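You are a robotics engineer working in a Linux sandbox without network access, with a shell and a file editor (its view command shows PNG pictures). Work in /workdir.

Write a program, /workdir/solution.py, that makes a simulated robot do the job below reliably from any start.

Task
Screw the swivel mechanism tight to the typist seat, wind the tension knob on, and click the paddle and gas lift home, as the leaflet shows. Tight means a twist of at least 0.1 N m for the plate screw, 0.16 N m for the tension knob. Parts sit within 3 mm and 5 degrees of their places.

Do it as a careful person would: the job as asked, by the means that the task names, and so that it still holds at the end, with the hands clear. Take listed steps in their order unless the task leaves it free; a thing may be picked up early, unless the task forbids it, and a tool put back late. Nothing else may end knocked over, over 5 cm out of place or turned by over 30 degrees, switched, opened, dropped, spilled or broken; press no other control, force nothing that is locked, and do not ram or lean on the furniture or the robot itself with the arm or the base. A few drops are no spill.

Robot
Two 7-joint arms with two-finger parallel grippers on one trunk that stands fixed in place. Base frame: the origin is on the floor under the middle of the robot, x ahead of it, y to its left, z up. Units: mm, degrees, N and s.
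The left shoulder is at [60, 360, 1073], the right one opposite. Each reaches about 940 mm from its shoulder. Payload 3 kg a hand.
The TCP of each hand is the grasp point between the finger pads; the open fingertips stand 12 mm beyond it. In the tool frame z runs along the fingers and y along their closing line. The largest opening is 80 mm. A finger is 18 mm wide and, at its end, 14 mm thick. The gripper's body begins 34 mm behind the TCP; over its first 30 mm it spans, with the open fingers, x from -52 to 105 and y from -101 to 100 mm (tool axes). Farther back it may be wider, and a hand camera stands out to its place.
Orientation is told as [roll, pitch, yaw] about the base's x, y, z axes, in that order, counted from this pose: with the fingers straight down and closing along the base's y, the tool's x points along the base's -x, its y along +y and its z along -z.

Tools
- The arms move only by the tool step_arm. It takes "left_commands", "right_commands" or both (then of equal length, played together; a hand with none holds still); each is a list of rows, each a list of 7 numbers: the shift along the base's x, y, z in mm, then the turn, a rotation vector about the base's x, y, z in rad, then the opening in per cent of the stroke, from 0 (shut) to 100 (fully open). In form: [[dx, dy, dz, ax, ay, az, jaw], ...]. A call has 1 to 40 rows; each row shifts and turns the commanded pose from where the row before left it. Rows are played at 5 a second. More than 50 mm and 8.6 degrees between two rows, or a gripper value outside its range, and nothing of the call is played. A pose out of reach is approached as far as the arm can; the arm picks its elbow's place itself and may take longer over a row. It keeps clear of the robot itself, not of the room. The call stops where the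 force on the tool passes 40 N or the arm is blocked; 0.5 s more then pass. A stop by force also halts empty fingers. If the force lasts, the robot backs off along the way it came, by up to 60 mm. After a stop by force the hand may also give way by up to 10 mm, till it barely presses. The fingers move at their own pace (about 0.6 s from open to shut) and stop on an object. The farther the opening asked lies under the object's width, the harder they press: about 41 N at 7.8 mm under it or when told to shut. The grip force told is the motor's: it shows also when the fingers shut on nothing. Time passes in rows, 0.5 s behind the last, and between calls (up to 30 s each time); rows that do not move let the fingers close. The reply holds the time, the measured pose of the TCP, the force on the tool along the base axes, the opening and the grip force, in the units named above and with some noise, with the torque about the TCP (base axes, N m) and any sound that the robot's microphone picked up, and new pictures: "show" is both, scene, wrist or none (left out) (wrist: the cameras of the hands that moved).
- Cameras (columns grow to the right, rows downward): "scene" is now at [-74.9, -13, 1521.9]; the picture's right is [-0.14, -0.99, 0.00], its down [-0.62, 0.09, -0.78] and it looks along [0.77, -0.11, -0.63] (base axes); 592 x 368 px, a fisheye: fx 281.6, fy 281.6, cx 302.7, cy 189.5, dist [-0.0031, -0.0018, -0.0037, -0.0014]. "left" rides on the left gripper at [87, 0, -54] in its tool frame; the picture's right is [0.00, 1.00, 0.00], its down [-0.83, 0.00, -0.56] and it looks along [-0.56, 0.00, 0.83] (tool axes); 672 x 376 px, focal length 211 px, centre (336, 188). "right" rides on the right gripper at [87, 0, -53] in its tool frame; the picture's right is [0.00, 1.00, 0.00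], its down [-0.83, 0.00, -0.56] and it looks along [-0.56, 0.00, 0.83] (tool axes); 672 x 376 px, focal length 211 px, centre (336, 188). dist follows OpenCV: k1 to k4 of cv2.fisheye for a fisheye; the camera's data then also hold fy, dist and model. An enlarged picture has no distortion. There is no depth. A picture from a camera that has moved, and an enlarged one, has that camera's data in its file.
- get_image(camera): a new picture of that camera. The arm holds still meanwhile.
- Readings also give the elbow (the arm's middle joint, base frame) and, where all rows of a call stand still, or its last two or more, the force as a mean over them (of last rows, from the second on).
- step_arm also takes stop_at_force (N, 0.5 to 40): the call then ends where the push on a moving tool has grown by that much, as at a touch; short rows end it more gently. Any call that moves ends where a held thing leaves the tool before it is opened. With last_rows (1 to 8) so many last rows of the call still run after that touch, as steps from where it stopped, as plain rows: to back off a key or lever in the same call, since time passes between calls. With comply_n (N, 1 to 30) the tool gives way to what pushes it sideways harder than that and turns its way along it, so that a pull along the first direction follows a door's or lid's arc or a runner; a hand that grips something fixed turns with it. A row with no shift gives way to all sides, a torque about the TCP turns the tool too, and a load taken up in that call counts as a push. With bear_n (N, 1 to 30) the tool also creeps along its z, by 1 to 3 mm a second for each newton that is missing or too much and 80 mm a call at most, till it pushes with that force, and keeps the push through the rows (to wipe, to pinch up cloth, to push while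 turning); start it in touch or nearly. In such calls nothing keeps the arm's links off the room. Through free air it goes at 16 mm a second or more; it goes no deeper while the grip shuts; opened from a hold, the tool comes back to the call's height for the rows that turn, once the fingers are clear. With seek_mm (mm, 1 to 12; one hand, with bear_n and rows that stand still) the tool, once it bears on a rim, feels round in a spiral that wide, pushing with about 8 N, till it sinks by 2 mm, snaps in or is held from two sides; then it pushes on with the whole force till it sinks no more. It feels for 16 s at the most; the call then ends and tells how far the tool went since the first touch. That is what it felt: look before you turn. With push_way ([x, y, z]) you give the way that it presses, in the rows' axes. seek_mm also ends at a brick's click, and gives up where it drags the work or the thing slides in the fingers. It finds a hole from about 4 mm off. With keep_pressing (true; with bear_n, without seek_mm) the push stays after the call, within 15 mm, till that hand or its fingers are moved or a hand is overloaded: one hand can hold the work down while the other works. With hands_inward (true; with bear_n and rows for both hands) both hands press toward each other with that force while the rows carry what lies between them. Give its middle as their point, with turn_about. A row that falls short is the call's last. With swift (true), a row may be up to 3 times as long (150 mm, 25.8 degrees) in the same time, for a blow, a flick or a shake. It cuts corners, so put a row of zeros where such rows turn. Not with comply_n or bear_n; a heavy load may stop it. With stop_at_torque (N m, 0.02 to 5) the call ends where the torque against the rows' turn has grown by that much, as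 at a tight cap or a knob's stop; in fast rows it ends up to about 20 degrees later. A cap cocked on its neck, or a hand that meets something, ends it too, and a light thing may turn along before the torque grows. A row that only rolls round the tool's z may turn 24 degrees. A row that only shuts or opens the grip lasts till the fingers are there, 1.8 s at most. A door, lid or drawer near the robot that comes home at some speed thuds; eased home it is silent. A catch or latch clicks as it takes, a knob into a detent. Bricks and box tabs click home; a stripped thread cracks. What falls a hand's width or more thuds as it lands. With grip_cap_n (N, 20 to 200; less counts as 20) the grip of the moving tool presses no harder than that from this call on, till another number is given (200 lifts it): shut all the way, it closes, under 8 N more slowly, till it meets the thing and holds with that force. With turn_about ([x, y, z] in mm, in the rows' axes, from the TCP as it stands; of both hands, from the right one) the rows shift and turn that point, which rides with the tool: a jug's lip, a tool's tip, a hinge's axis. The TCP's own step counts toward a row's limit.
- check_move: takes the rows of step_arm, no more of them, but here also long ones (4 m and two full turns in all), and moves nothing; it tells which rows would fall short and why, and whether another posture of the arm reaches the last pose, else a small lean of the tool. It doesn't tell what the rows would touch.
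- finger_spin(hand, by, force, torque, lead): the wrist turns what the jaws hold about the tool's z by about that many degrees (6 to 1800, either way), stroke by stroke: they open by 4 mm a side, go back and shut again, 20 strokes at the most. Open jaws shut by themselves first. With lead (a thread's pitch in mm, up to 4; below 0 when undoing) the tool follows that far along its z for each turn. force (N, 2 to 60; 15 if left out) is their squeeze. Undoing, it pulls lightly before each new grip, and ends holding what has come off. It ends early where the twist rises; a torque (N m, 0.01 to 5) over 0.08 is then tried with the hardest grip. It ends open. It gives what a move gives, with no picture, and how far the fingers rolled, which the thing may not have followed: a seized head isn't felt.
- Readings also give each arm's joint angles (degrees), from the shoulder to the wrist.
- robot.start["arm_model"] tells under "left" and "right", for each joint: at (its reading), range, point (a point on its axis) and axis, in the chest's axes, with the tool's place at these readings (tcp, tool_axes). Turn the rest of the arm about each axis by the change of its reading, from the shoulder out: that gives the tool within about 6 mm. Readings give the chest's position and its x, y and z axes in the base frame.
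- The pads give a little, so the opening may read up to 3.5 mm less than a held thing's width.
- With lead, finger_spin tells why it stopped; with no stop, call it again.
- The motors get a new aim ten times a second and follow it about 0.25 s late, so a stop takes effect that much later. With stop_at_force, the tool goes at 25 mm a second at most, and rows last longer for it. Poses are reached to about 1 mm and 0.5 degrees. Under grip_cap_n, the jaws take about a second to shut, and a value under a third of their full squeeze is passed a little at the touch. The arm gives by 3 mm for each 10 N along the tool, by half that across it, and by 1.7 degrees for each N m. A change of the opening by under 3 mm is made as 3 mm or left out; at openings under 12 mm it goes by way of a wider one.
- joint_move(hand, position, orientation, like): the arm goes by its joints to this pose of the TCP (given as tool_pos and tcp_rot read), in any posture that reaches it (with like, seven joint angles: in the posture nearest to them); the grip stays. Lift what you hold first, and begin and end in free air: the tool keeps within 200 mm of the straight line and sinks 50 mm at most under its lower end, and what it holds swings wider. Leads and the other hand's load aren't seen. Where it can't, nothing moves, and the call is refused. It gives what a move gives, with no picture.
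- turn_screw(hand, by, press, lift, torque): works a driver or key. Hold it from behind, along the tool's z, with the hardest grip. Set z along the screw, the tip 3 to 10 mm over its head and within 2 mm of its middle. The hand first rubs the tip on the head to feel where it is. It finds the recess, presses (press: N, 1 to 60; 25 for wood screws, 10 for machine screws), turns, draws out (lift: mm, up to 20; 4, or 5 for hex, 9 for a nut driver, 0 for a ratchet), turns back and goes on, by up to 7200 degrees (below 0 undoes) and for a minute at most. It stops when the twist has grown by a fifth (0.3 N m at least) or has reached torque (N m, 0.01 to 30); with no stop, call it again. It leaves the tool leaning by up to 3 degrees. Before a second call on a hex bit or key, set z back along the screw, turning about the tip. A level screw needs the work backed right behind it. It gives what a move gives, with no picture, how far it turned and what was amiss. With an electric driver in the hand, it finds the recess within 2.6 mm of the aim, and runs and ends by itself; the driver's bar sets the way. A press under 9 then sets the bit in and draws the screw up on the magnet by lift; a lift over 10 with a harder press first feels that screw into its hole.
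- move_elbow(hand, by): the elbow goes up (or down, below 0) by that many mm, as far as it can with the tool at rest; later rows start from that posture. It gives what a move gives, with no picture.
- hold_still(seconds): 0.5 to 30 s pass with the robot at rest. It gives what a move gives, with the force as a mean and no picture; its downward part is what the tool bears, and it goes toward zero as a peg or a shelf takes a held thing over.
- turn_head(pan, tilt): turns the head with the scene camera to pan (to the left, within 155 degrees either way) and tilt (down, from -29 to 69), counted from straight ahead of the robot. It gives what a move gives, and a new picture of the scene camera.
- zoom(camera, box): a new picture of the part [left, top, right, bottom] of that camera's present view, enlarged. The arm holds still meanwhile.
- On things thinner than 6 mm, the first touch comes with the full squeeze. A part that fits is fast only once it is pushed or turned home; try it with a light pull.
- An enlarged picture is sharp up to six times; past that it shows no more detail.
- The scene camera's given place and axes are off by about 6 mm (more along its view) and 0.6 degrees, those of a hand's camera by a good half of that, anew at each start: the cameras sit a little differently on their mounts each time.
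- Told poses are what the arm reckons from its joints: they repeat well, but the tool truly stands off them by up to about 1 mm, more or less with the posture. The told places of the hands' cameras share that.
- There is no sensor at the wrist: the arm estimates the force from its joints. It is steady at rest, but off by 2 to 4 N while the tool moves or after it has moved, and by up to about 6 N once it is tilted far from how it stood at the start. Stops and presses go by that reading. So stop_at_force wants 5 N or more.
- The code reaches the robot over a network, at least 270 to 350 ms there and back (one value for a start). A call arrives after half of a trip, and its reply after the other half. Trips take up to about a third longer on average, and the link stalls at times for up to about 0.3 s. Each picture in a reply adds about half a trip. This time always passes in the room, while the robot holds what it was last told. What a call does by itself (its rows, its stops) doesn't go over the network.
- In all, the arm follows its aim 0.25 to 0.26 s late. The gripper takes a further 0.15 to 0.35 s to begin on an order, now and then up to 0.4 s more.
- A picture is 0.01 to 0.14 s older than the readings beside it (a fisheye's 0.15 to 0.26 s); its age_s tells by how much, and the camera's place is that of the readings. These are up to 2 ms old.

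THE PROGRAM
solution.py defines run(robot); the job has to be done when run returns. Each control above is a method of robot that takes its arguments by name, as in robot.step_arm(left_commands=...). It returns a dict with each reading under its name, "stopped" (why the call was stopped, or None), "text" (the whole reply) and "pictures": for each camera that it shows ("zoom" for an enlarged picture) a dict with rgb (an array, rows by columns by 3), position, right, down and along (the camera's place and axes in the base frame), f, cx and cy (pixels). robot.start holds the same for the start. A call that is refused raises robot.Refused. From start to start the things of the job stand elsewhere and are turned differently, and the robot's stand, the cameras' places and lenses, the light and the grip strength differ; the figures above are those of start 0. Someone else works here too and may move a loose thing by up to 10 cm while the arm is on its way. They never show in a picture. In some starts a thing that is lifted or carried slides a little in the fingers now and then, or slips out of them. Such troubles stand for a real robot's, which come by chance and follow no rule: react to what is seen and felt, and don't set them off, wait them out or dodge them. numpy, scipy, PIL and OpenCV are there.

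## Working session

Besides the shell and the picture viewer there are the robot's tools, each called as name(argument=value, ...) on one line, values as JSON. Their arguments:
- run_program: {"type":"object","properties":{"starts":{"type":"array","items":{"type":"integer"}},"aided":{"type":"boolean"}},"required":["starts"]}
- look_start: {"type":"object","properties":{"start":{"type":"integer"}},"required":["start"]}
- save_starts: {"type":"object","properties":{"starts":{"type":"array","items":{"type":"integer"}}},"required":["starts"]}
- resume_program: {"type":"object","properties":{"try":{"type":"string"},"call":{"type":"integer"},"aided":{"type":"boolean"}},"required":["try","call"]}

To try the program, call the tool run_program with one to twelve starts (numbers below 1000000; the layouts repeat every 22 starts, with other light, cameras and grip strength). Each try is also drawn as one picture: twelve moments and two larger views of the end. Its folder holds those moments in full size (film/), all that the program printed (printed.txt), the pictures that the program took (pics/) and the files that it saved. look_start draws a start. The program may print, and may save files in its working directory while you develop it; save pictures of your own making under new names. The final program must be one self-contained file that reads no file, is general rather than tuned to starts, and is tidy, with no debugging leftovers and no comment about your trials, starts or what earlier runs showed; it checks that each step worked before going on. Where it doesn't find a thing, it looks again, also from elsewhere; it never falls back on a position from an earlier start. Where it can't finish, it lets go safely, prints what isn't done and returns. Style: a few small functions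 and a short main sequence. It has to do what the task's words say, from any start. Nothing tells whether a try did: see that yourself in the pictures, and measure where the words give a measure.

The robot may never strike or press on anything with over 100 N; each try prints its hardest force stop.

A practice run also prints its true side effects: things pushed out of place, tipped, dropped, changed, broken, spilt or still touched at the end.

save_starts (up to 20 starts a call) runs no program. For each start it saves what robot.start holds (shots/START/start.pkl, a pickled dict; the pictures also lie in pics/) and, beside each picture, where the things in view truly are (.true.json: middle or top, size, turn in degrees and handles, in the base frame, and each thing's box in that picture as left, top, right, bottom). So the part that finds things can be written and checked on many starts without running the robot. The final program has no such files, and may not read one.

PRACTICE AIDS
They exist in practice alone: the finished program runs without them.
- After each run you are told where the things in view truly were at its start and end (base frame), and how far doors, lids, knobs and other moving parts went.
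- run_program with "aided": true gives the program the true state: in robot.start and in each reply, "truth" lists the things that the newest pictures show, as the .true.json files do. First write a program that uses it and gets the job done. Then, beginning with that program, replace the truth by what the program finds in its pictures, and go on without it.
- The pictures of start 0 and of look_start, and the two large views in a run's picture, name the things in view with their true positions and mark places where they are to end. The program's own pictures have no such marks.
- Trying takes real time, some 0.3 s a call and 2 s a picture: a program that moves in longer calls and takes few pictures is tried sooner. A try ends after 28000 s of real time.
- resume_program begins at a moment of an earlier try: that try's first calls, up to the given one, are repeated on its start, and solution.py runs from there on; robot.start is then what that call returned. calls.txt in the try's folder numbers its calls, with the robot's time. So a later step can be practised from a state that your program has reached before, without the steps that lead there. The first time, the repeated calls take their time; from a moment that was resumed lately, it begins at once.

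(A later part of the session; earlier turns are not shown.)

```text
   #503 finger_spin > fingers rolled: 900.0 | strokes: 6
   #504 finger_spin > fingers rolled: 136.0 | strokes: 3 | stopped: the twist at the wrist rose to the torque asked for
   feel touch_top # 508 True [-0.8  0.8 15.5] [ 0.7 -0.9  1.3]
  top knob left 0.5 []
CHECKPOINT wind_knob call 511 clock 1391.1
 inspect 513 mechanism True [655.1  48.9 793.9] y-83.3 []
seat left [654.9  48.2 793.9] y-83.2 []
 inspect 515 paddle True [901.8 440.  738.9] y150.7 []
 inspect 517 paddle True [902.  440.2 738.9] y150.7 []
 take left paddle [901.9 440.7 738.9] y150.3 lean [13. -7.] cost 17.2 w 39.4 # 524
 carried True left paddle # 537
 inspect 539 paddle True [880.8 439.9 738.9] y105.5 []
 take left paddle [880.4 440.5 738.9] y105.6 lean [  4. -14.] cost 7.0 w 17.6 # 546
   shape tab 548 [-1.6  0.3  0. ] [0.83, 0.39]
   feel mate # 557 True [ 0.2 -0.5 10. ] [ 0.2  0.7 -0.2]
  mate paddle # 557 [  0.2  -0.5 -15. ]
   bear fit_paddle 10 [666.7 -75.4 838.3] [-0.5  0.7  9.9]
   feel touch_top # 564 True [ 0.3 -1.5 15.1] [-0.1 -1.1 -0.2]
  top paddle right 0.1 []
   bear press_home 15 [667.  -76.9 854.1] [-5.8 -2.6 16. ]
   bear press_home 22 [667.  -76.9 854. ] [-7.6 -2.9 22. ]
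   #568 step_arm > heard: snap
   bear press_home 30 [667.  -76.9 852.9] [-10.7  -4.1  29.8]
CHECKPOINT fit_paddle call 571 clock 1526.0
 inspect 573 mechanism True [654.9  48.  795. ] y-83.3 []
seat right [654.7  47.2 795. ] y-83.2 []
 inspect 575 gas lift True [ 586.5 -360.6  765. ] y-42.7 []
 take right gas lift [ 586.  -360.3  765. ] y-42.6 lean [-0. -0.] cost 4.0 w 48.0 # 582
   feel mate # 590 False [ 0.6  1.4 -0.2] [-1.7  1.5 -4.2]
  mate gas lift # 590 [  0.6   1.4 -18.2]
   bear sink_lift 10 [678.4  44.8 949.4] [-1.5  0.6  4.6]
 sunk [682.2  52.3 942.5] []
   feel touch_top # 598 True [-0.3 -0.9 19.9] [ 0.6 -0.9  2.6]
  top gas lift left 4.9 []
   bear press_home 15 [ 682.3   51.8 1032.8] [ 0.7 -0.4 14.1]
   bear press_home 22 [ 682.4   51.8 1032.7] [ 0.5 -0.3 21.8]
   #602 step_arm > heard: snap
   bear press_home 30 [ 682.3   51.9 1031.8] [-2.3  3.2 30.1]
CHECKPOINT fit_lift call 605 clock 1616.6
The seat is assembled.

start 37: the program ran to its end; ended at 1674 s after 651 calls; force stops 1, the hardest at 40 N; side effects: none; picture: runs/054_start37/film.png
truly, at the start (base frame, mm): typist seat middle [717.0, 42.0, 767.0], turned -84.0 degrees; swivel mechanism middle [644.0, 353.0, 770.0], turned -8.0 degrees; plate screw middle [530.0, -259.0, 744.0], turned 179.0 degrees; plate screw middle [542.0, -314.0, 744.0], turned -169.0 degrees; plate screw middle [551.0, -400.0, 744.0], turned -138.0 degrees; plate screw middle [618.0, -189.0, 744.0], turned 16.0 degrees; tension knob middle [805.0, 411.0, 754.0], turned 175.0 degrees; lever paddle middle [933.0, 377.0, 750.0], turned 94.0 degrees; short gas lift middle [632.0, -392.0, 837.0], turned 30.0 degrees; electric cross screwdriver middle [805.0, -262.0, 899.0], turned -90.0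 degrees; cross screwdriver middle [805.0, -347.0, 841.0], turned -90.0 degrees; way bar (green end pushed in: it drives in; red: o middle [800.0, -262.0, 848.0], slid to 5.0 (shut -5.0, open 5.0); electric cross screwdriver shaft middle [806.0, -262.0, 795.0], turned to -0.0 degrees (shut 0.0, open 360.0)
truly, at the end (base frame, mm): typist seat middle [652.0, 42.0, 767.0], turned -85.0 degrees; swivel mechanism middle [654.0, 18.0, 825.0], turned -85.0 degrees; plate screw middle [600.0, -19.0, 793.0], turned 110.0 degrees; plate screw middle [589.0, 93.0, 793.0], turned 33.0 degrees; plate screw middle [704.0, 118.0, 793.0], turned 2.0 degrees; tension knob middle [610.0, 38.0, 856.0], turned 108.0 degrees; lever paddle middle [664.0, -113.0, 831.0], turned -84.0 degrees; short gas lift middle [679.0, 44.0, 923.0], turned 60.0 degrees
truly, parts that move: way bar (green end pushed in: it drives in; red: o slides from -5 (shut) to 5 (open) mm: 5 at the start, 5 to 5 on the way, 5 at the end; electric cross screwdriver shaft turns from 0 (shut) to 360 (open) degrees: -0 at the start, -8343.5 to -0 on the way, -8343.5 at the end
le 547 [-0.1  1.2  0. ] [0.91, 0.36]
   feel mate # 556 True [ 0.  -0.1 10.2] [-2.   0.1 -0.6]
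  mate knob # 556 [ 0.  -0.1 -4.8]
   #557 finger_spin > fingers rolled: 1020.0 | strokes: 7
   #558 finger_spin > fingers rolled: 900.0 | strokes: 6
   #559 finger_spin > fingers rolled: 235.0 | strokes: 4 | stopped: the twist at the wrist rose to the torque asked for
   feel touch_top # 563 True [-0.2  0.2 15.6] [-1.   0.1  1.1]
  top knob left 0.6 []
CHECKPOINT wind_knob call 566 clock 1454.9
 inspect 568 mechanism True [651.9  41.4 794.7] y-85.1 []
seat left [652.4  41.8 794.7] y-85.3 []
 inspect 570 paddle True [935.4 346.3 739.7] y4.5 []
 inspect 572 paddle True [935.2 346.3 739.7] y4.3 []
 take left paddle [935.8 346.4 739.7] y4.2 lean [  3. -35.] cost 24.7 w 21.3 # 579
 carried True left paddle # 588
 inspect 590 paddle True [894.3 346.6 739.7] y-41.3 []
 take left paddle [894.7 346.8 739.7] y-41.5 lean [ 19. -16.] cost 10.3 w 17.9 # 597
   shape tab 599 [-0.8  2.   0. ] [0.78, 0.4]
   feel mate # 604 True [ 0.2  0.7 23.1] [-0.6  0.   1. ]
   #605 step_arm > the left tool went since the first touch: [0.7, -2.4, -14.4] | stopped in row 8 (left hand): it sank and bears again, or is held from two sides; the commanded pose is now the measured one
   bear mate 8 [661.1 -83.7 838.7] [-1.4  0.5  0.1]
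  mate paddle # 606 [  1.1  -2.  -16.4]
   bear fit_paddle 10 [661.1 -84.1 838.5] [-3.4  1.5 10.5]
   feel touch_top # 613 True [-0.9  0.6 16.1] [-1.3  1.2 -0.3]
  top paddle right 1.1 []
   bear press_home 15 [660.1 -82.7 854.6] [-7.3 -2.2 15.2]
   bear press_home 22 [660.1 -82.6 854.5] [-9.  -1.4 20.7]
   #617 step_arm > heard: snap
   bear press_home 30 [659.9 -82.5 853.5] [-15.9  -4.   32.2]
CHECKPOINT fit_paddle call 620 clock 1589.3
 inspect 622 mechanism True [651.9  40.  794.8] y-85.2 []
seat right [652.3  40.4 794.8] y-85.4 []
 inspect 624 gas lift True [ 632.  -392.5  855.8] y0.0 []
 take right gas lift [ 632.  -392.6  855.8] y0.0 lean [-0.  0.] cost 0.0 w 46.2 # 632
   feel mate # 636 False [0.4 0.7 0.3] [-0.8  0.6 -7.3]
  mate gas lift # 636 [  0.4   0.7 -17.7]
   bear sink_lift 10 [ 679.3   42.9 1003.5] [-1.6  2.2  3.3]
 sunk [678.8  43.  941.6] []
   feel touch_top # 644 True [ 0.1  1.2 21.8] [-0.6  0.2  0.2]
  top gas lift left 6.8 []
   bear press_home 15 [ 679.2   43.4 1033.7] [-0.5  0.4 15.8]
   #647 step_arm > heard: snap
   bear press_home 22 [ 678.9   44.1 1032.8] [-2.4  1.7 22.8]
CHECKPOINT fit_lift call 650 clock 1668.1
The seat is assembled.

start 38: the program ran to its end; ended at 1508 s after 548 calls; force stops 0; side effects: none; picture: runs/054_start38/film.png
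truly, at the start (base frame, mm): typist seat middle [761.0, 104.0, 767.0], turned -98.0 degrees; swivel mechanism middle [654.0, 451.0, 770.0], turned -121.0 degrees; plate screw middle [712.0, -247.0, 744.0], turned -139.0 degrees; plate screw middle [676.0, -238.0, 744.0], turned -130.0 degrees; plate screw middle [707.0, -194.0, 744.0], turned -65.0 degrees; plate screw middle [556.0, -179.0, 744.0], turned -133.0 degrees; tension knob middle [920.0, 390.0, 754.0], turned -5.0 degrees; lever paddle middle [863.0, 502.0, 750.0], turned 45.0 degrees; short gas lift middle [612.0, -314.0, 765.0], turned -13.0 degrees; electric cross screwdriver middle [805.0, -163.0, 899.0], turned -90.0 degrees; cross screwdriver middle [805.0, -248.0, 841.0], turned -90.0 degrees; way bar (green end pushed in: it drives in; red: o middle [800.0, -163.0, 848.0], slid to 5.0 (shut -5.0, open 5.0); electric cross screwdriver shaft middle [806.0, -163.0, 795.0], turned to -0.0 degrees (shut 0.0, open 360.0)
truly, at the end (base frame, mm): typist seat middle [646.0, 72.0, 767.0], turned -100.0 degrees; swivel mechanism middle [642.0, 49.0, 825.0], turned -101.0 degrees; plate screw middle [579.0, 28.0, 793.0], turned -61.0 degrees; plate screw middle [600.0, 138.0, 793.0], turned -16.0 degrees; plate screw middle [716.0, 131.0, 793.0], turned -24.0 degrees; plate screw middle [691.0, -7.0, 793.0], turned 160.0 degrees; tension knob middle [605.0, 81.0, 855.0], turned 45.0 degrees; lever paddle middle [616.0, -79.0, 831.0], turned -101.0 degrees; short gas lift middle [673.0, 68.0, 923.0], turned -135.0 degrees
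truly, parts that move: way bar (green end pushed in: it drives in; red: o slides from -5 (shut) to 5 (open) mm: 5 at the start, 5 to 5 on the way, 5 at the end; electric cross screwdriver shaft turns from 0 (shut) to 360 (open) degrees: -0 at the start, -7807.6 to -0 on the way, -7807.6 at the end
0.0 []
 take left knob [840.1 390.6 739.5] y-0.0 lean [ 0. -0.] cost 0.0 w 39.6 # 456
   shape circle 458 [-2.3  0.9  0. ] [0.79, 0.39]
   feel mate # 460 True [ 0.3 -0.   9.3] [ 0.4 -1.1 -0.4]
  mate knob # 460 [ 0.3 -0.  -5.7]
   #461 finger_spin > fingers rolled: 1100.0 | strokes: 7
   #462 finger_spin > fingers rolled: 900.0 | strokes: 6
   #463 finger_spin > fingers rolled: 135.0 | strokes: 3 | stopped: the twist at the wrist rose to the torque asked for
   feel touch_top # 467 True [-0.4 -0.5 15.5] [ 0.2 -0.2  0.5]
  top knob left 0.5 []
CHECKPOINT wind_knob call 470 clock 1300.0
 inspect 472 mechanism True [646.7  73.1 794.5] y-100.9 []
seat left [646.8  72.8 794.5] y-100.4 []
 inspect 474 paddle True [841.  480.6 739.5] y-45.4 []
 inspect 476 paddle True [840.7 480.7 739.5] y-45.4 []
 take left paddle [841.1 481.  739.5] y-45.4 lean [ 10. -10.] cost 7.0 w 17.4 # 483
   shape tab 485 [-0.7  1.5  0. ] [0.76, 0.51]
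   feel mate # 494 True [ 0.3 -0.5  9.6] [-0.6 -2.4  0.8]
  mate paddle # 494 [  0.3  -0.5 -15.4]
   bear fit_paddle 10 [621.  -48.5 838.5] [-2.5 -2.6  9.6]
   feel touch_top # 501 True [ 0.2 -0.6 16. ] [ 0.1 -1.2  2.9]
  top paddle right 1.0 []
   bear press_home 15 [621.5 -48.3 855.4] [-3.7 -4.4 15.1]
   bear press_home 22 [621.5 -48.3 855.3] [-6.1 -5.9 21.1]
   bear press_home 30 [621.6 -48.4 855.3] [-9.  -7.9 29.3]
   #506 step_arm > heard: snap
   feel press_home # 506 False [0.  0.  4.9] [-12.4  -9.6  38.7]
CHECKPOINT fit_paddle call 509 clock 1398.0
 inspect 511 mechanism True [647.5  71.6 795.8] y-101.0 []
seat right [647.6  71.3 795.8] y-100.5 []
 inspect 513 gas lift True [ 630.2 -318.6  765.8] y-13.3 []
 take right gas lift [ 629.4 -318.3  765.8] y-13.4 lean [0. 0.] cost 5.0 w 47.7 # 521
   feel mate # 531 True [ 1.3  0.8 17. ] [-0.1 -1.7 -1. ]
   #532 step_arm > the right tool went since the first touch: [-3.1, -0.3, -28.5] | stopped in row 8 (right hand): it sank and bears again, or is held from two sides; the commanded pose is now the measured one
   bear mate 8 [671.9  66.8 960.2] [ 0.6 -1.2  1.2]
  mate gas lift # 533 [ -1.9   0.4 -26.9]
   bear sink_lift 10 [672.5  67.1 960.5] [ 1.8 -2.1  3.6]
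 sunk [672.   66.9 946.7] []
   feel touch_top # 541 True [ 0.8 -0.7 16.2] [0.  0.1 1.3]
  top gas lift left 1.2 []
   bear press_home 15 [ 674.8   66.3 1033.2] [-1.1 -0.3 16. ]
   #544 step_arm > heard: snap
   bear press_home 22 [ 674.4   66.5 1032.3] [-4.3  2.9 22.5]
CHECKPOINT fit_lift call 547 clock 1502.2
The seat is assembled.

start 39: the program ran to its end; ended at 580 s after 234 calls; force stops 4, the hardest at 57 N; side effects: none; picture: runs/054_start39/film.png
truly, at the start (base frame, mm): typist seat middle [759.0, -38.0, 767.0], turned -86.0 degrees; swivel mechanism middle [659.0, 249.0, 770.0], turned -5.0 degrees; plate screw middle [550.0, -44.0, 744.0], turned -108.0 degrees; plate screw middle [555.0, -132.0, 744.0], turned 179.0 degrees; plate screw middle [555.0, -90.0, 744.0], turned -113.0 degrees; plate screw middle [560.0, -437.0, 744.0], turned 120.0 degrees; tension knob middle [851.0, 215.0, 754.0], turned -180.0 degrees; lever paddle middle [869.0, 304.0, 750.0], turned -132.0 degrees; short gas lift middle [673.0, -465.0, 765.0], turned -117.0 degrees; electric cross screwdriver middle [805.0, -313.0, 899.0], turned -90.0 degrees; way bar (green end pushed in: it drives in; red: o middle [800.0, -313.0, 848.0], slid to 5.0 (shut -5.0, open 5.0); cross screwdriver middle [805.0, -398.0, 841.0], turned -90.0 degrees; electric cross screwdriver shaft middle [806.0, -313.0, 795.0], turned to -0.0 degrees (shut 0.0, open 360.0)
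truly, at the end (base frame, mm): typist seat middle [682.0, -33.0, 767.0], turned -83.0 degrees; swivel mechanism middle [659.0, 249.0, 770.0], turned -5.0 degrees; plate screw middle [563.0, -90.0, 799.0], turned -31.0 degrees; plate screw middle [571.0, -131.0, 799.0], turned 60.0 degrees; plate screw middle [548.0, 35.0, 799.0], turned -31.0 degrees; plate screw middle [559.0, -49.0, 799.0], turned -40.0 degrees; tension knob middle [851.0, 215.0, 754.0], turned -180.0 degrees; lever paddle middle [869.0, 304.0, 750.0], turned -132.0 degrees; short gas lift middle [673.0, -465.0, 765.0], turned -117.0 degrees
truly, parts that move: way bar (green end pushed in: it drives in; red: o slides from -5 (shut) to 5 (open) mm: 5 at the start, 5 to 5 on the way, 5 at the end; electric cross screwdriver shaft turns from 0 (shut) to 360 (open) degrees: -0 at the start, -0 to -0 on the way, -0 at the end
de_seat < bring_seat_near
bring_seat_near: the left hand did not get where it should: out of reach
 RECOVERED # 205
seat right [682.6 -33.4 795.1] y-82.8 []
   #211 step_arm > left hand out of reach, approached as far as the arm can: row 25 (row 25: the arm would meet the other arm; short by 11.0 mm and 0.0 degrees) | stopped in row 25 (left hand): the force on the tool passed its limit at 55 N (the readings are from after the stop) (hand on the other arm); the commanded pose is now the measured one
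TROUBLE # 211 follow < cross < draw_seat < slide_seat < bring_seat_near
bring_seat_near: the left hand did not get where it should: stopped in row 25 (left hand): the force on the tool passed its limit at 55 N (the readings are from after the stop) (hand on the other arm); the commanded pose is now the measured one
 RECOVERED # 215
seat right [682.4 -33.2 795.1] y-82.8 []
   #219 step_arm > left hand out of reach, approached as far as the arm can: row 25 (row 25: the arm would meet the other arm; short by 11.0 mm and 0.0 degrees) | stopped in row 25 (left hand): the force on the tool passed its limit at 54 N (the readings are from after the stop) (hand on the other arm); the commanded pose is now the measured one
TROUBLE # 219 follow < cross < draw_seat < slide_seat < bring_seat_near
bring_seat_near: the left hand did not get where it should: stopped in row 25 (left hand): the force on the tool passed its limit at 54 N (the readings are from after the stop) (hand on the other arm); the commanded pose is now the measured one
 RECOVERED # 223
seat right [682.4 -33.3 795.1] y-82.8 []
   #227 step_arm > left hand out of reach, approached as far as the arm can: row 25 (row 25: the arm would meet the other arm; short by 12.0 mm and 0.0 degrees) | stopped in row 25 (right hand): the force on the tool passed its limit at 57 N (the readings are from after the stop) (hand on the other arm); the commanded pose is now the measured one
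TROUBLE # 227 follow < cross < draw_seat < slide_seat < bring_seat_near
bring_seat_near: the left hand did not get where it should: stopped in row 25 (right hand): the force on the tool passed its limit at 57 N (the readings are from after the stop) (hand on the other arm); the commanded pose is now the measured one
 RECOVERED # 231
   #234 joint_move > 
Not done: draw the seat near; set the mechanism on the seat; stand the screws in their holes; drive the screws tight; wind the tension knob on; click the paddle home; click the gas lift home

start 40: the program ran to its end; ended at 802 s after 328 calls; force stops 0; side effects: none; picture: runs/054_start40/film.png
truly, at the start (base frame, mm): typist seat middle [719.0, -34.0, 767.0], turned -89.0 degrees; swivel mechanism middle [660.0, 297.0, 770.0], turned 131.0 degrees; plate screw middle [694.0, -457.0, 744.0], turned -81.0 degrees; plate screw middle [537.0, -383.0, 744.0], turned -179.0 degrees; plate screw middle [640.0, -309.0, 744.0], turned 117.0 degrees; plate screw middle [601.0, -449.0, 744.0], turned 104.0 degrees; tension knob middle [828.0, 203.0, 754.0], turned -16.0 degrees; lever paddle middle [876.0, 318.0, 750.0], turned 81.0 degrees; short gas lift middle [734.0, -313.0, 765.0], turned -100.0 degrees; electric cross screwdriver middle [805.0, -313.0, 899.0], turned -90.0 degrees; cross screwdriver middle [805.0, -398.0, 841.0], turned -90.0 degrees; way bar (green end pushed in: it drives in; red: o middle [800.0, -313.0, 848.0], slid to 5.0 (shut -5.0, open 5.0); electric cross screwdriver shaft middle [806.0, -313.0, 795.0], turned to -0.0 degrees (shut 0.0, open 360.0)
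truly, at the end (base frame, mm): typist seat middle [661.0, -35.0, 767.0], turned -90.0 degrees; swivel mechanism middle [662.0, -59.0, 825.0], turned -89.0 degrees; plate screw middle [533.0, 5.0, 799.0], turned -34.0 degrees; plate screw middle [537.0, -35.0, 799.0], turned 52.0 degrees; plate screw middle [536.0, 47.0, 799.0], turned -61.0 degrees; plate screw middle [536.0, -80.0, 799.0], turned -52.0 degrees; tension knob middle [828.0, 203.0, 754.0], turned -16.0 degrees; lever paddle middle [876.0, 318.0, 750.0], turned 81.0 degrees; short gas lift middle [720.0, -409.0, 764.0], turned -19.0 degrees
truly, parts that move: way bar (green end pushed in: it drives in; red: o slides from -5 (shut) to 5 (open) mm: 5 at the start, 5 to 5 on the way, 5 at the end; electric cross screwdriver shaft turns from 0 (shut) to 360 (open) degrees: -0 at the start, -12.6 to -0 on the way, -12.6 at the end
in find_seat
    find(scene, arm, scene.mechanism)
    ~~~~^^^^^^^^^^^^^^^^^^^^^^^^^^^^^
  File "solution.py", line 976, in find
    if inspect(scene, arm, thing, last, 2) or search(scene, arm, [thing], last, 300):
       ~~~~~~~^^^^^^^^^^^^^^^^^^^^^^^^^^^^
  File "solution.py", line 1964, in g
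    r=f(*a,**k); after(r,*a,**k); return r
  File "solution.py", line 936, in inspect
    for score, pose in islice(glances(scene, arm, thing, near, [(0, 0), *product((17, 33), sides)]), looks):
                       ~~~~~~^^^^^^^^^^^^^^^^^^^^^^^^^^^^^^^^^^^^^^^^^^^^^^^^^^^^^^^^^^^^^^^^^^^^^^^^^^^^^^
  File "solution.py", line 920, in glances
    view = look(scene, arm, near, reach + extent(part), *angle)
  File "solution.py", line 734, in look
    travel(scene, arm, pose)
    ~~~~~~^^^^^^^^^^^^^^^^^^
  File "solution.py", line 709, in travel
    get_ready(scene, arm)
    ~~~~~~~~~^^^^^^^^^^^^
  File "solution.py", line 705, in get_ready
    park(scene, arm)
    ~~~~^^^^^^^^^^^^
  File "solution.py", line 692, in park
    cross(scene, arm, arm.home)
    ~~~~~^^^^^^^^^^^^^^^^^^^^^^
  File "solution.py", line 685, in cross
    arm.follow(way(scene, arm, arm.aim, goal))
    ~~~~~~~~~~^^^^^^^^^^^^^^^^^^^^^^^^^^^^^^^^
  File "solution.py", line 506, in follow
    stopped = self.play(self.path(self.aim, poses[-1], 8))['stopped']
              ~~~~~~~~~^^^^^^^^^^^^^^^^^^^^^^^^^^^^^^^^^^^
  File "solution.py", line 497, in play
    reply = self.call('step_arm', **self.commands(part), **options)
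  File "solution.py", line 428, in call
    reply = getattr(self.robot, control)(**arguments)
  File "solution.py", line 1917, in g
    s.n+=1; r=f(**k); s.last=r
              ~^^^^^
           ~~~~~~~~~~~~^^
Refused: row 1 steps farther than a row can; nothing moved
set_screws: row 1 steps farther than a row can; nothing moved
 RECOVERED # 301
stand_clear: row 1 steps farther than a row can; nothing moved
 RECOVERED # 307
stand_clear: row 1 steps farther than a row can; nothing moved
 RECOVERED # 313
stand_clear: row 1 steps farther than a row can; nothing moved
 RECOVERED # 319
stand_clear: row 1 steps farther than a row can; nothing moved
 RECOVERED # 325
   #328 joint_move > 
Not done: stand the screws in their holes; drive the screws tight; wind the tension knob on; click the paddle home; click the gas lift home

start 41: the program ran to its end; ended at 644 s after 257 calls; force stops 4, the hardest at 59 N; side effects: none; picture: runs/054_start41/film.png
truly, at the start (base frame, mm): typist seat middle [759.0, -38.0, 767.0], turned -89.0 degrees; swivel mechanism middle [615.0, 284.0, 770.0], turned -106.0 degrees; plate screw middle [570.0, 17.0, 744.0], turned -90.0 degrees; plate screw middle [570.0, -246.0, 744.0], turned -171.0 degrees; plate screw middle [547.0, -341.0, 744.0], turned 110.0 degrees; plate screw middle [656.0, -452.0, 744.0], turned -145.0 degrees; tension knob middle [833.0, 391.0, 754.0], turned -86.0 degrees; lever paddle middle [853.0, 244.0, 750.0], turned 29.0 degrees; short gas lift middle [726.0, -361.0, 765.0], turned 82.0 degrees; electric cross screwdriver middle [805.0, -313.0, 899.0], turned -90.0 degrees; way bar (green end pushed in: it drives in; red: o middle [800.0, -313.0, 848.0], slid to 5.0 (shut -5.0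, open 5.0); cross screwdriver middle [805.0, -398.0, 841.0], turned -90.0 degrees
truly, at the end (base frame, mm): typist seat middle [671.0, -38.0, 767.0], turned -88.0 degrees; swivel mechanism middle [615.0, 284.0, 770.0], turned -106.0 degrees; plate screw middle [544.0, 44.0, 799.0], turned -34.0 degrees; plate screw middle [546.0, -40.0, 799.0], turned 80.0 degrees; plate screw middle [547.0, -81.0, 799.0], turned 50.0 degrees; plate screw middle [546.0, 3.0, 799.0], turned -48.0 degrees; tension knob middle [833.0, 391.0, 754.0], turned -86.0 degrees; lever paddle middle [853.0, 244.0, 750.0], turned 29.0 degrees; short gas lift middle [726.0, -361.0, 765.0], turned 82.0 degrees
truly, parts that move: way bar (green end pushed in: it drives in; red: o slides from -5 (shut) to 5 (open) mm: 5 at the start, 5 to 5 on the way, 5 at the end; electric cross screwdriver shaft turns from 0 (shut) to 360 (open) degrees: -0 at the start, -0 to -0 on the way, -0 at the end
ings are from after the stop) (hand on the other arm); the commanded pose is now the measured one
 RECOVERED # 230
seat right [670.8 -36.4 795. ] y-88.5 []
   #234 step_arm > left hand out of reach, approached as far as the arm can: row 25 (row 25: the arm would meet the other arm; short by 9.0 mm and 0.0 degrees) | stopped in row 25 (right hand): the force on the tool passed its limit at 55 N (the readings are from after the stop) (hand on the other arm); the commanded pose is now the measured one
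TROUBLE # 234 follow < cross < draw_seat < slide_seat < bring_seat_near
bring_seat_near: the left hand did not get where it should: stopped in row 25 (right hand): the force on the tool passed its limit at 55 N (the readings are from after the stop) (hand on the other arm); the commanded pose is now the measured one
 RECOVERED # 238
seat right [670.9 -36.4 795. ] y-88.5 []
   #242 step_arm > left hand out of reach, approached as far as the arm can: row 25 (row 25: the arm would meet the other arm; short by 9.0 mm and 0.0 degrees) | stopped in row 25 (right hand): the force on the tool passed its limit at 57 N (the readings are from after the stop) (hand on the other arm); the commanded pose is now the measured one
TROUBLE # 242 follow < cross < draw_seat < slide_seat < bring_seat_near
bring_seat_near: the left hand did not get where it should: stopped in row 25 (right hand): the force on the tool passed its limit at 57 N (the readings are from after the stop) (hand on the other arm); the commanded pose is now the measured one
 RECOVERED # 246
seat right [671.  -36.5 795. ] y-88.5 []
   #250 step_arm > left hand out of reach, approached as far as the arm can: row 25 (row 25: the arm would meet the other arm; short by 9.0 mm and 0.0 degrees) | stopped in row 25 (right hand): the force on the tool passed its limit at 57 N (the readings are from after the stop) (hand on the other arm); the commanded pose is now the measured one
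TROUBLE # 250 follow < cross < draw_seat < slide_seat < bring_seat_near
bring_seat_near: the left hand did not get where it should: stopped in row 25 (right hand): the force on the tool passed its limit at 57 N (the readings are from after the stop) (hand on the other arm); the commanded pose is now the measured one
 RECOVERED # 254
   #257 joint_move > 
Not done: draw the seat near; set the mechanism on the seat; stand the screws in their holes; drive the screws tight; wind the tension knob on; click the paddle home; click the gas lift home

start 42: the program ran to its end; ended at 1480 s after 581 calls; force stops 1, the hardest at 40 N; side effects: ts drivers pz was pushed out of place; picture: runs/054_start42/film.png
truly, at the start (base frame, mm): typist seat middle [731.0, 109.0, 767.0], turned -90.0 degrees; swivel mechanism middle [704.0, 431.0, 770.0], turned -83.0 degrees; plate screw middle [722.0, -92.0, 744.0], turned 139.0 degrees; plate screw middle [626.0, -96.0, 744.0], turned -132.0 degrees; plate screw middle [538.0, -11.0, 744.0], turned -79.0 degrees; tension knob middle [933.0, 302.0, 754.0], turned 99.0 degrees; lever paddle middle [921.0, 447.0, 750.0], turned 86.0 degrees; short gas lift middle [684.0, -237.0, 767.0], turned -72.0 degrees; electric cross screwdriver middle [805.0, -163.0, 899.0], turned -90.0 degrees; cross screwdriver middle [805.0, -248.0, 841.0], turned -90.0 degrees; way bar (green end pushed in: it drives in; red: o middle [800.0, -163.0, 848.0], slid to 5.0 (shut -5.0, open 5.0); electric cross screwdriver shaft middle [806.0, -163.0, 795.0], turned to -0.0 degrees (shut 0.0, open 360.0)
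truly, at the end (base frame, mm): typist seat middle [659.0, 75.0, 767.0], turned -89.0 degrees; swivel mechanism middle [659.0, 52.0, 825.0], turned -89.0 degrees; plate screw middle [715.0, 146.0, 798.0], turned 91.0 degrees; tension knob middle [933.0, 302.0, 754.0], turned 99.0 degrees; lever paddle middle [921.0, 447.0, 750.0], turned 86.0 degrees; short gas lift middle [637.0, -229.0, 798.0], turned -71.0 degrees
truly, parts that move: way bar (green end pushed in: it drives in; red: o slides from -5 (shut) to 5 (open) mm: 5 at the start, -5 to 5 on the way, -5 at the end; electric cross screwdriver shaft turns from 0 (shut) to 360 (open) degrees: -0 at the start, -13959.7 to -0 on the way, -13959.7 at the end
 inspect 437 screw True [526.  112.7 800.3] y-175.1 []
 take left screw [525.9 112.6 800.3] y-174.9 lean [  7. -72.] cost -72.0 w 9.5 # 445
   shape circle 447 [ 0.  -0.7  0. ] [0.94, 0.3]
   head 448 (array([-0.3,  0.6,  0.1]), array([-0.8,  1.8]))
   feel mate # 451 True [-0.4 -0.1  3. ] [-2.1  2.1 -1.2]
  mate screw # 451 [-0.4 -0.1 -7. ]
  peer 0 left # 455 True [-0.5 -0.7] [0. 0.]
 inspect 457 mechanism True [660.3  75.4 795.1] y-89.1 []
seat left [660.4  75.1 795.1] y-88.8 []
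  peer 3 left # 459 False [-0.7  0.3] [ 0.  -0.3]
 inspect 461 screw True [526.5 155.1 800.3] y-175.6 []
 take left screw [525.9 155.1 800.3] y-176.0 lean [  5. -72.] cost -72.0 w 9.5 # 469
   shape circle 471 [-0.1 -0.1  0. ] [0.95, 0.26]
   head 472 (array([-0.4,  0.5, -0. ]), array([-0.4, -0.8]))
   feel mate # 476 True [ 0.3 -0.   0.8] [-1.9  1.1 -0.8]
  mate screw # 476 [ 0.3 -0.  -9.2]
  peer 3 left # 480 True [ 0.6 -0.7] [0. 0.]
CHECKPOINT set_screws call 480 clock 1191.7
 inspect 483 mechanism True [658.3  76.1 794.3] y-88.9 []
seat right [658.3  75.7 794.3] y-88.6 []
driver [ 803.4 -162.3  739.3] []
   head 495 (array([-0.3,  0.8,  0. ]), array([ 6. , -4.9]))
   feel drive # 500 True [-0.3 -0.4  8.9] [-1.8  3.2 -2.8]
   #503 step_arm > heard: click
  driven # 505 True 1.2
   head 509 (array([-2.7,  0.3,  0.2]), array([10.7, -6.8]))
   feel drive # 513 False [0.5 0.  1.1] [-1.5  1.3 -3.6]
  driven # 521 False 1.2
TROUBLE # 523 find_bit < drive < drive_screws
drive_screws: the bit of the driver was not seen
drive_screws: the bit of the driver was not seen
drive_screws: the bit of the driver was not seen
   feel mate # 541 False [-0.1 -0.6 -0.6] [-1.9  2.  -3.4]
  mate driver # 541 [ -0.1  -0.6 -70.6]
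   #542 step_arm > heard: click
 RECOVERED # 543
 inspect 545 mechanism True [657.5  75.8 794.3] y-89.3 []
seat right [657.5  75.5 794.3] y-89.1 []
TROUBLE # 552 find_driver < take_driver < drive_screws
drive_screws: the driver was not found
 RECOVERED # 554
 inspect 557 mechanism True [657.4  76.4 794.3] y-89.1 []
seat right [657.4  76.  794.3] y-88.8 []
TROUBLE # 565 find_driver < take_driver < drive_screws
drive_screws: the driver was not found
 RECOVERED # 567
 inspect 570 mechanism True [657.7  76.5 794.3] y-89.0 []
seat right [657.8  76.2 794.3] y-88.8 []
TROUBLE # 578 find_driver < take_driver < drive_screws
drive_screws: the driver was not found
 RECOVERED # 580
Not done: drive the screws tight; wind the tension knob on; click the paddle home; click the gas lift home

start 43: the program ran to its end; ended at 605 s after 253 calls; force stops 3, the hardest at 55 N; side effects: none; picture: runs/054_start43/film.png
truly, at the start (base frame, mm): typist seat middle [775.0, -26.0, 767.0], turned -88.0 degrees; swivel mechanism middle [684.0, 344.0, 770.0], turned -83.0 degrees; plate screw middle [564.0, -27.0, 744.0], turned -163.0 degrees; plate screw middle [571.0, -394.0, 744.0], turned -170.0 degrees; plate screw middle [557.0, 75.0, 744.0], turned -116.0 degrees; plate screw middle [570.0, -79.0, 744.0], turned 150.0 degrees; tension knob middle [817.0, 379.0, 754.0], turned -115.0 degrees; lever paddle middle [855.0, 270.0, 750.0], turned 12.0 degrees; short gas lift middle [689.0, -304.0, 767.0], turned -102.0 degrees; electric cross screwdriver middle [805.0, -263.0, 899.0], turned -90.0 degrees; way bar (green end pushed in: it drives in; red: o middle [800.0, -263.0, 848.0], slid to 5.0 (shut -5.0, open 5.0); cross screwdriver middle [805.0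, -348.0, 841.0], turned -90.0 degrees; electric cross screwdriver shaft middle [806.0, -263.0, 795.0], turned to -0.0 degrees (shut 0.0, open 360.0); spindle bush middle [591.0, 555.0, 757.0], turned -90.0 degrees; fibre washer middle [701.0, 540.0, 757.0], turned -90.0 degrees; stool castor middle [597.0, 637.0, 782.0], turned -90.0 degrees
truly, at the end (base frame, mm): typist seat middle [775.0, -26.0, 767.0], turned -88.0 degrees; swivel mechanism middle [684.0, 344.0, 770.0], turned -83.0 degrees; plate screw middle [652.0, -114.0, 799.0], turned 56.0 degrees; plate screw middle [650.0, -30.0, 799.0], turned 55.0 degrees; plate screw middle [644.0, 56.0, 799.0], turned -42.0 degrees; plate screw middle [653.0, -72.0, 799.0], turned -52.0 degrees; tension knob middle [817.0, 379.0, 754.0], turned -115.0 degrees; lever paddle middle [855.0, 270.0, 750.0], turned 12.0 degrees; short gas lift middle [689.0, -304.0, 767.0], turned -102.0 degrees
truly, parts that move: way bar (green end pushed in: it drives in; red: o slides from -5 (shut) to 5 (open) mm: 5 at the start, 5 to 5 on the way, 5 at the end; electric cross screwdriver shaft turns from 0 (shut) to 360 (open) degrees: -0 at the start, -0 to -0 on the way, -0 at the end
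(hand on the other arm); the commanded pose is now the measured one
TROUBLE # 220 follow < cross < draw_seat < slide_seat < bring_seat_near
bring_seat_near: the left hand did not get where it should: stopped in row 27 (left hand): the force on the tool passed its limit at 40 N (the readings are from after the stop) (hand on the other arm); the commanded pose is now the measured one
 RECOVERED # 226
seat right [774.6 -25.5 794.4] y-88.1 []
TROUBLE # 234 follow < cross < draw_seat < slide_seat < bring_seat_near
bring_seat_near: the left hand did not get where it should: out of reach
 RECOVERED # 238
seat right [774.4 -25.7 794.4] y-88.1 []
TROUBLE # 246 _answer < call < call < play < follow < cross < draw_seat < slide_seat < bring_seat_near
Traceback (most recent call last):
  File "solution.py", line 1999, in g
    try: step(scene)
         ~~~~^^^^^^^
  File "solution.py", line 1516, in bring_seat_near
    slide_seat(scene, np.minimum((x, y), (max(655, rack_x - 174), max(70, rack_y + 245))))
    ~~~~~~~~~~^^^^^^^^^^^^^^^^^^^^^^^^^^^^^^^^^^^^^^^^^^^^^^^^^^^^^^^^^^^^^^^^^^^^^^^^^^^^
  File "solution.py", line 1456, in slide_seat
    draw_seat(scene, hands, pull)
    ~~~~~~~~~^^^^^^^^^^^^^^^^^^^^
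  File "solution.py", line 1417, in draw_seat
    cross(scene, arm, shift(z=12 * (pull[0] < 0)) @ pose)
    ~~~~~^^^^^^^^^^^^^^^^^^^^^^^^^^^^^^^^^^^^^^^^^^^^^^^^
  File "solution.py", line 685, in cross
    arm.follow(way(scene, arm, arm.aim, goal))
    ~~~~~~~~~~^^^^^^^^^^^^^^^^^^^^^^^^^^^^^^^^
  File "solution.py", line 506, in follow
    stopped = self.play(self.path(self.aim, poses[-1], 8))['stopped']
              ~~~~~~~~~^^^^^^^^^^^^^^^^^^^^^^^^^^^^^^^^^^^
  File "solution.py", line 497, in play
    reply = self.call('step_arm', **self.commands(part), **options)
  File "solution.py", line 428, in call
    reply = getattr(self.robot, control)(**arguments)
  File "solution.py", line 1917, in g
    s.n+=1; r=f(**k); s.last=r
              ~^^^^^
Refused: row 1 steps farther than a row can; nothing moved
bring_seat_near: row 1 steps farther than a row can; nothing moved
 RECOVERED # 251
Not done: draw the seat near; set the mechanism on the seat; stand the screws in their holes; drive the screws tight; wind the tension knob on; click the paddle home; click the gas lift home

start 44: the program ran to its end; ended at 664 s after 256 calls; force stops 5, the hardest at 55 N; side effects: none; picture: runs/054_start44/film.png
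truly, at the start (base frame, mm): typist seat middle [781.0, -90.0, 767.0], turned -90.0 degrees; swivel mechanism middle [672.0, 225.0, 770.0], turned 93.0 degrees; plate screw middle [659.0, -526.0, 744.0], turned -157.0 degrees; plate screw middle [579.0, -351.0, 744.0], turned -137.0 degrees; plate screw middle [584.0, -174.0, 744.0], turned -163.0 degrees; tension knob middle [833.0, 153.0, 754.0], turned 145.0 degrees; lever paddle middle [816.0, 296.0, 750.0], turned -133.0 degrees; short gas lift middle [786.0, -383.0, 765.0], turned 2.0 degrees; stool castor middle [647.0, 537.0, 782.0], turned -90.0 degrees; electric cross screwdriver middle [855.0, -362.0, 899.0], turned -90.0 degrees; spindle bush middle [641.0, 455.0, 757.0], turned -90.0 degrees; cross screwdriver middle [855.0, -447.0, 841.0], turned -90.0 degrees; castor sleeve middle [670.0, 625.0, 756.0], turned -90.0 degrees; stool castor middle [719.0, 537.0, 782.0], turned -90.0 degrees; way bar (green end pushed in: it drives in; red: o middle [850.0, -362.0, 848.0], slid to 5.0 (shut -5.0, open 5.0); castor sleeve middle [718.0, 625.0, 756.0], turned -90.0 degrees
truly, at the end (base frame, mm): typist seat middle [695.0, -88.0, 767.0], turned -89.0 degrees; swivel mechanism middle [672.0, 225.0, 770.0], turned 93.0 degrees; plate screw middle [573.0, -132.0, 799.0], turned 48.0 degrees; plate screw middle [571.0, -49.0, 799.0], turned 53.0 degrees; plate screw middle [572.0, -91.0, 799.0], turned -51.0 degrees; plate screw middle [576.0, -174.0, 799.0], turned 50.0 degrees; tension knob middle [833.0, 153.0, 754.0], turned 145.0 degrees; lever paddle middle [816.0, 296.0, 750.0], turned -133.0 degrees; short gas lift middle [786.0, -383.0, 765.0], turned 2.0 degrees
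truly, parts that move: way bar (green end pushed in: it drives in; red: o slides from -5 (shut) to 5 (open) mm: 5 at the start, 5 to 5 on the way, 5 at the end; electric cross screwdriver shaft turns from 0 (shut) to 360 (open) degrees: -0 at the start, -0 to -0 on the way, -0 at the end
w < cross < draw_seat < slide_seat < bring_seat_near
bring_seat_near: the left hand did not get where it should: stopped in row 27 (left hand): the force on the tool passed its limit at 40 N (the readings are from after the stop) (hand on the other arm); the commanded pose is now the measured one
 RECOVERED # 214
seat right [698.5 -89.6 795.2] y-89.0 []
   #221 step_arm > stopped in row 26 (left hand): the force on the tool passed its limit at 55 N (the readings are from after the stop) (hand on the other arm); the commanded pose is now the measured one
TROUBLE # 221 follow < cross < draw_seat < slide_seat < bring_seat_near
bring_seat_near: the left hand did not get where it should: stopped in row 26 (left hand): the force on the tool passed its limit at 55 N (the readings are from after the stop) (hand on the other arm); the commanded pose is now the measured one
 RECOVERED # 225
seat right [698.6 -89.2 795.2] y-89.1 []
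   #232 step_arm > stopped in row 2 (right hand): the force on the tool passed its limit at 40 N (the readings are from after the stop); the commanded pose is now the measured one
  both stopped in row 2 (right hand): the force on the tool passed its limit at 40 N (the readings are from after the stop); the commanded pose is now the measured one [647.   34.5 807.2] [ 0.2 -0.6  0.5] [ 650.5 -215.9  807.9] [ 0.   0.7 -1.2]
seat right [696.  -89.2 795.2] y-89.1 []
TROUBLE # 240 follow < cross < draw_seat < slide_seat < bring_seat_near
bring_seat_near: the left hand did not get where it should: out of reach
 RECOVERED # 245
seat right [696.  -88.7 795.2] y-89.1 []
   #249 step_arm > left hand out of reach, approached as far as the arm can: row 27 (row 27: the arm would meet the other arm; short by 8.0 mm and 0.0 degrees) | stopped in row 27 (right hand): the force on the tool passed its limit at 55 N (the readings are from after the stop) (hand on the other arm); the commanded pose is now the measured one
TROUBLE # 249 follow < cross < draw_seat < slide_seat < bring_seat_near
bring_seat_near: the left hand did not get where it should: stopped in row 27 (right hand): the force on the tool passed its limit at 55 N (the readings are from after the stop) (hand on the other arm); the commanded pose is now the measured one
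 RECOVERED # 253
   #256 joint_move > 
Not done: draw the seat near; set the mechanism on the seat; stand the screws in their holes; drive the screws tight; wind the tension knob on; click the paddle home; click the gas lift home

start 51: the program ran to its end; ended at 2018 s after 772 calls; force stops 1, the hardest at 40 N; side effects: none; picture: runs/054_start51/film.png
truly, at the start (base frame, mm): typist seat middle [738.0, -136.0, 767.0], turned -92.0 degrees; swivel mechanism middle [622.0, 274.0, 770.0], turned 84.0 degrees; plate screw middle [543.0, -346.0, 744.0], turned 92.0 degrees; plate screw middle [679.0, -479.0, 744.0], turned -116.0 degrees; plate screw middle [549.0, -155.0, 744.0], turned -71.0 degrees; plate screw middle [673.0, -408.0, 744.0], turned 175.0 degrees; tension knob middle [588.0, 113.0, 754.0], turned 175.0 degrees; lever paddle middle [852.0, 166.0, 750.0], turned -169.0 degrees; short gas lift middle [542.0, -484.0, 765.0], turned 79.0 degrees; electric cross screwdriver middle [805.0, -362.0, 899.0], turned -90.0 degrees
truly, at the end (base frame, mm): typist seat middle [648.0, -134.0, 767.0], turned -92.0 degrees; swivel mechanism middle [648.0, -157.0, 825.0], turned -93.0 degrees; plate screw middle [709.0, -66.0, 793.0], turned 143.0 degrees; plate screw middle [588.0, -187.0, 793.0], turned 27.0 degrees; plate screw middle [592.0, -75.0, 793.0], turned 166.0 degrees; plate screw middle [703.0, -206.0, 793.0], turned 93.0 degrees; tension knob middle [607.0, -131.0, 855.0], turned 142.0 degrees; lever paddle middle [640.0, -289.0, 831.0], turned -93.0 degrees; short gas lift middle [676.0, -135.0, 923.0], turned -126.0 degrees; stool castor middle [597.0, 537.0, 782.0], turned -90.0 degrees
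truly, parts that move: way bar (green end pushed in: it drives in; red: o slides from -5 (shut) to 5 (open) mm: 5 at the start, 5 to 5 on the way, 5 at the end; electric cross screwdriver shaft turns from 0 (shut) to 360 (open) degrees: -0 at the start, -11764.4 to -0 on the way, -11764.4 at the end
-0.0 lean [0. 0.] cost 0.0 w 39.8 # 659
   shape circle 661 [-0.7  0.6  0. ] [0.89, 0.23]
   feel mate # 668 True [-0.  -0.1 10.5] [-3.   1.4  0.2]
  mate knob # 668 [-0.  -0.1 -4.5]
   #669 finger_spin > fingers rolled: 990.0 | strokes: 7
   #670 finger_spin > fingers rolled: 900.0 | strokes: 6
   #671 finger_spin > fingers rolled: 260.0 | strokes: 4 | stopped: the twist at the wrist rose to the torque asked for
   feel touch_top # 676 True [ 0.6  0.3 15.6] [-0.6 -0.8  0.1]
  top knob right 0.6 []
CHECKPOINT wind_knob call 679 clock 1737.8
 inspect 681 mechanism True [ 648.8 -134.8  794.8] y-92.8 []
seat right [ 648.6 -135.1  794.8] y-92.7 []
 inspect 684 paddle True [881.8 171.1 740.3] y100.4 []
 inspect 687 paddle True [881.7 171.  740.3] y100.5 []
 take left paddle [881.9 171.7 740.3] y100.6 lean [  5. -25.] cost 10.3 w 17.7 # 695
 carried True left paddle # 702
 inspect 704 paddle True [761.4 191.9 740.3] y-33.7 []
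 take left paddle [761.2 192.1 740.3] y-33.8 lean [ 21. -14.] cost 10.3 w 17.5 # 711
   shape tab 713 [0.  1.8 0. ] [0.81, 0.41]
   feel mate # 716 True [ 0.2 -0.6 12.3] [-2.5  1.1  1.1]
  mate paddle # 716 [  0.2  -0.6 -12.7]
   bear fit_paddle 10 [ 641.4 -258.7  842. ] [-4.7  1.   9.6]
   #722 joint_move > 
   feel touch_top # 724 True [ 0.9  1.7 12.4] [ 0.1  0.6 -0.3]
  top paddle right -2.6 []
   bear press_home 15 [ 642.3 -256.2  854.5] [-3.7  0.6 15.5]
   bear press_home 22 [ 642.3 -256.1  854.4] [-6.1  0.  21.8]
   #728 step_arm > heard: snap
   bear press_home 30 [ 641.9 -255.8  853.5] [-9.8 -0.7 29.6]
CHECKPOINT fit_paddle call 731 clock 1906.9
 inspect 733 mechanism True [ 648.5 -134.2  794.8] y-92.9 []
seat right [ 648.2 -134.6  794.8] y-92.8 []
 inspect 735 gas lift True [ 544.9 -467.6  764.8] y78.7 []
 carried False right gas lift # 735
 dragged [ 545.4 -488.5  771.6] 78.69999999999997 []
 inspect 746 gas lift True [ 549.7 -490.1  764.8] y78.8 []
 take right gas lift [ 549.7 -490.1  764.8] y78.7 lean [ 0. -0.] cost 0.0 w 48.1 # 753
   feel mate # 758 False [-0.2 -0.4  0.2] [-3.4 -5.5 -7. ]
  mate gas lift # 758 [ -0.2  -0.4 -17.8]
   bear sink_lift 10 [ 671.6 -139.8  953.4] [-6.1 -5.7  4.6]
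 sunk [ 675.6 -135.7  941.8] []
   feel touch_top # 765 True [ 0.9  1.5 21.4] [ 1.3 -1.1  0.6]
  top gas lift right 6.4 []
   bear press_home 15 [ 676.  -134.6 1033.5] [-0.1  0.3 15. ]
   #768 step_arm > heard: snap
   bear press_home 22 [ 675.9 -134.1 1032.6] [-1.8 -1.1 22.2]
CHECKPOINT fit_lift call 771 clock 2012.5
The seat is assembled.
```

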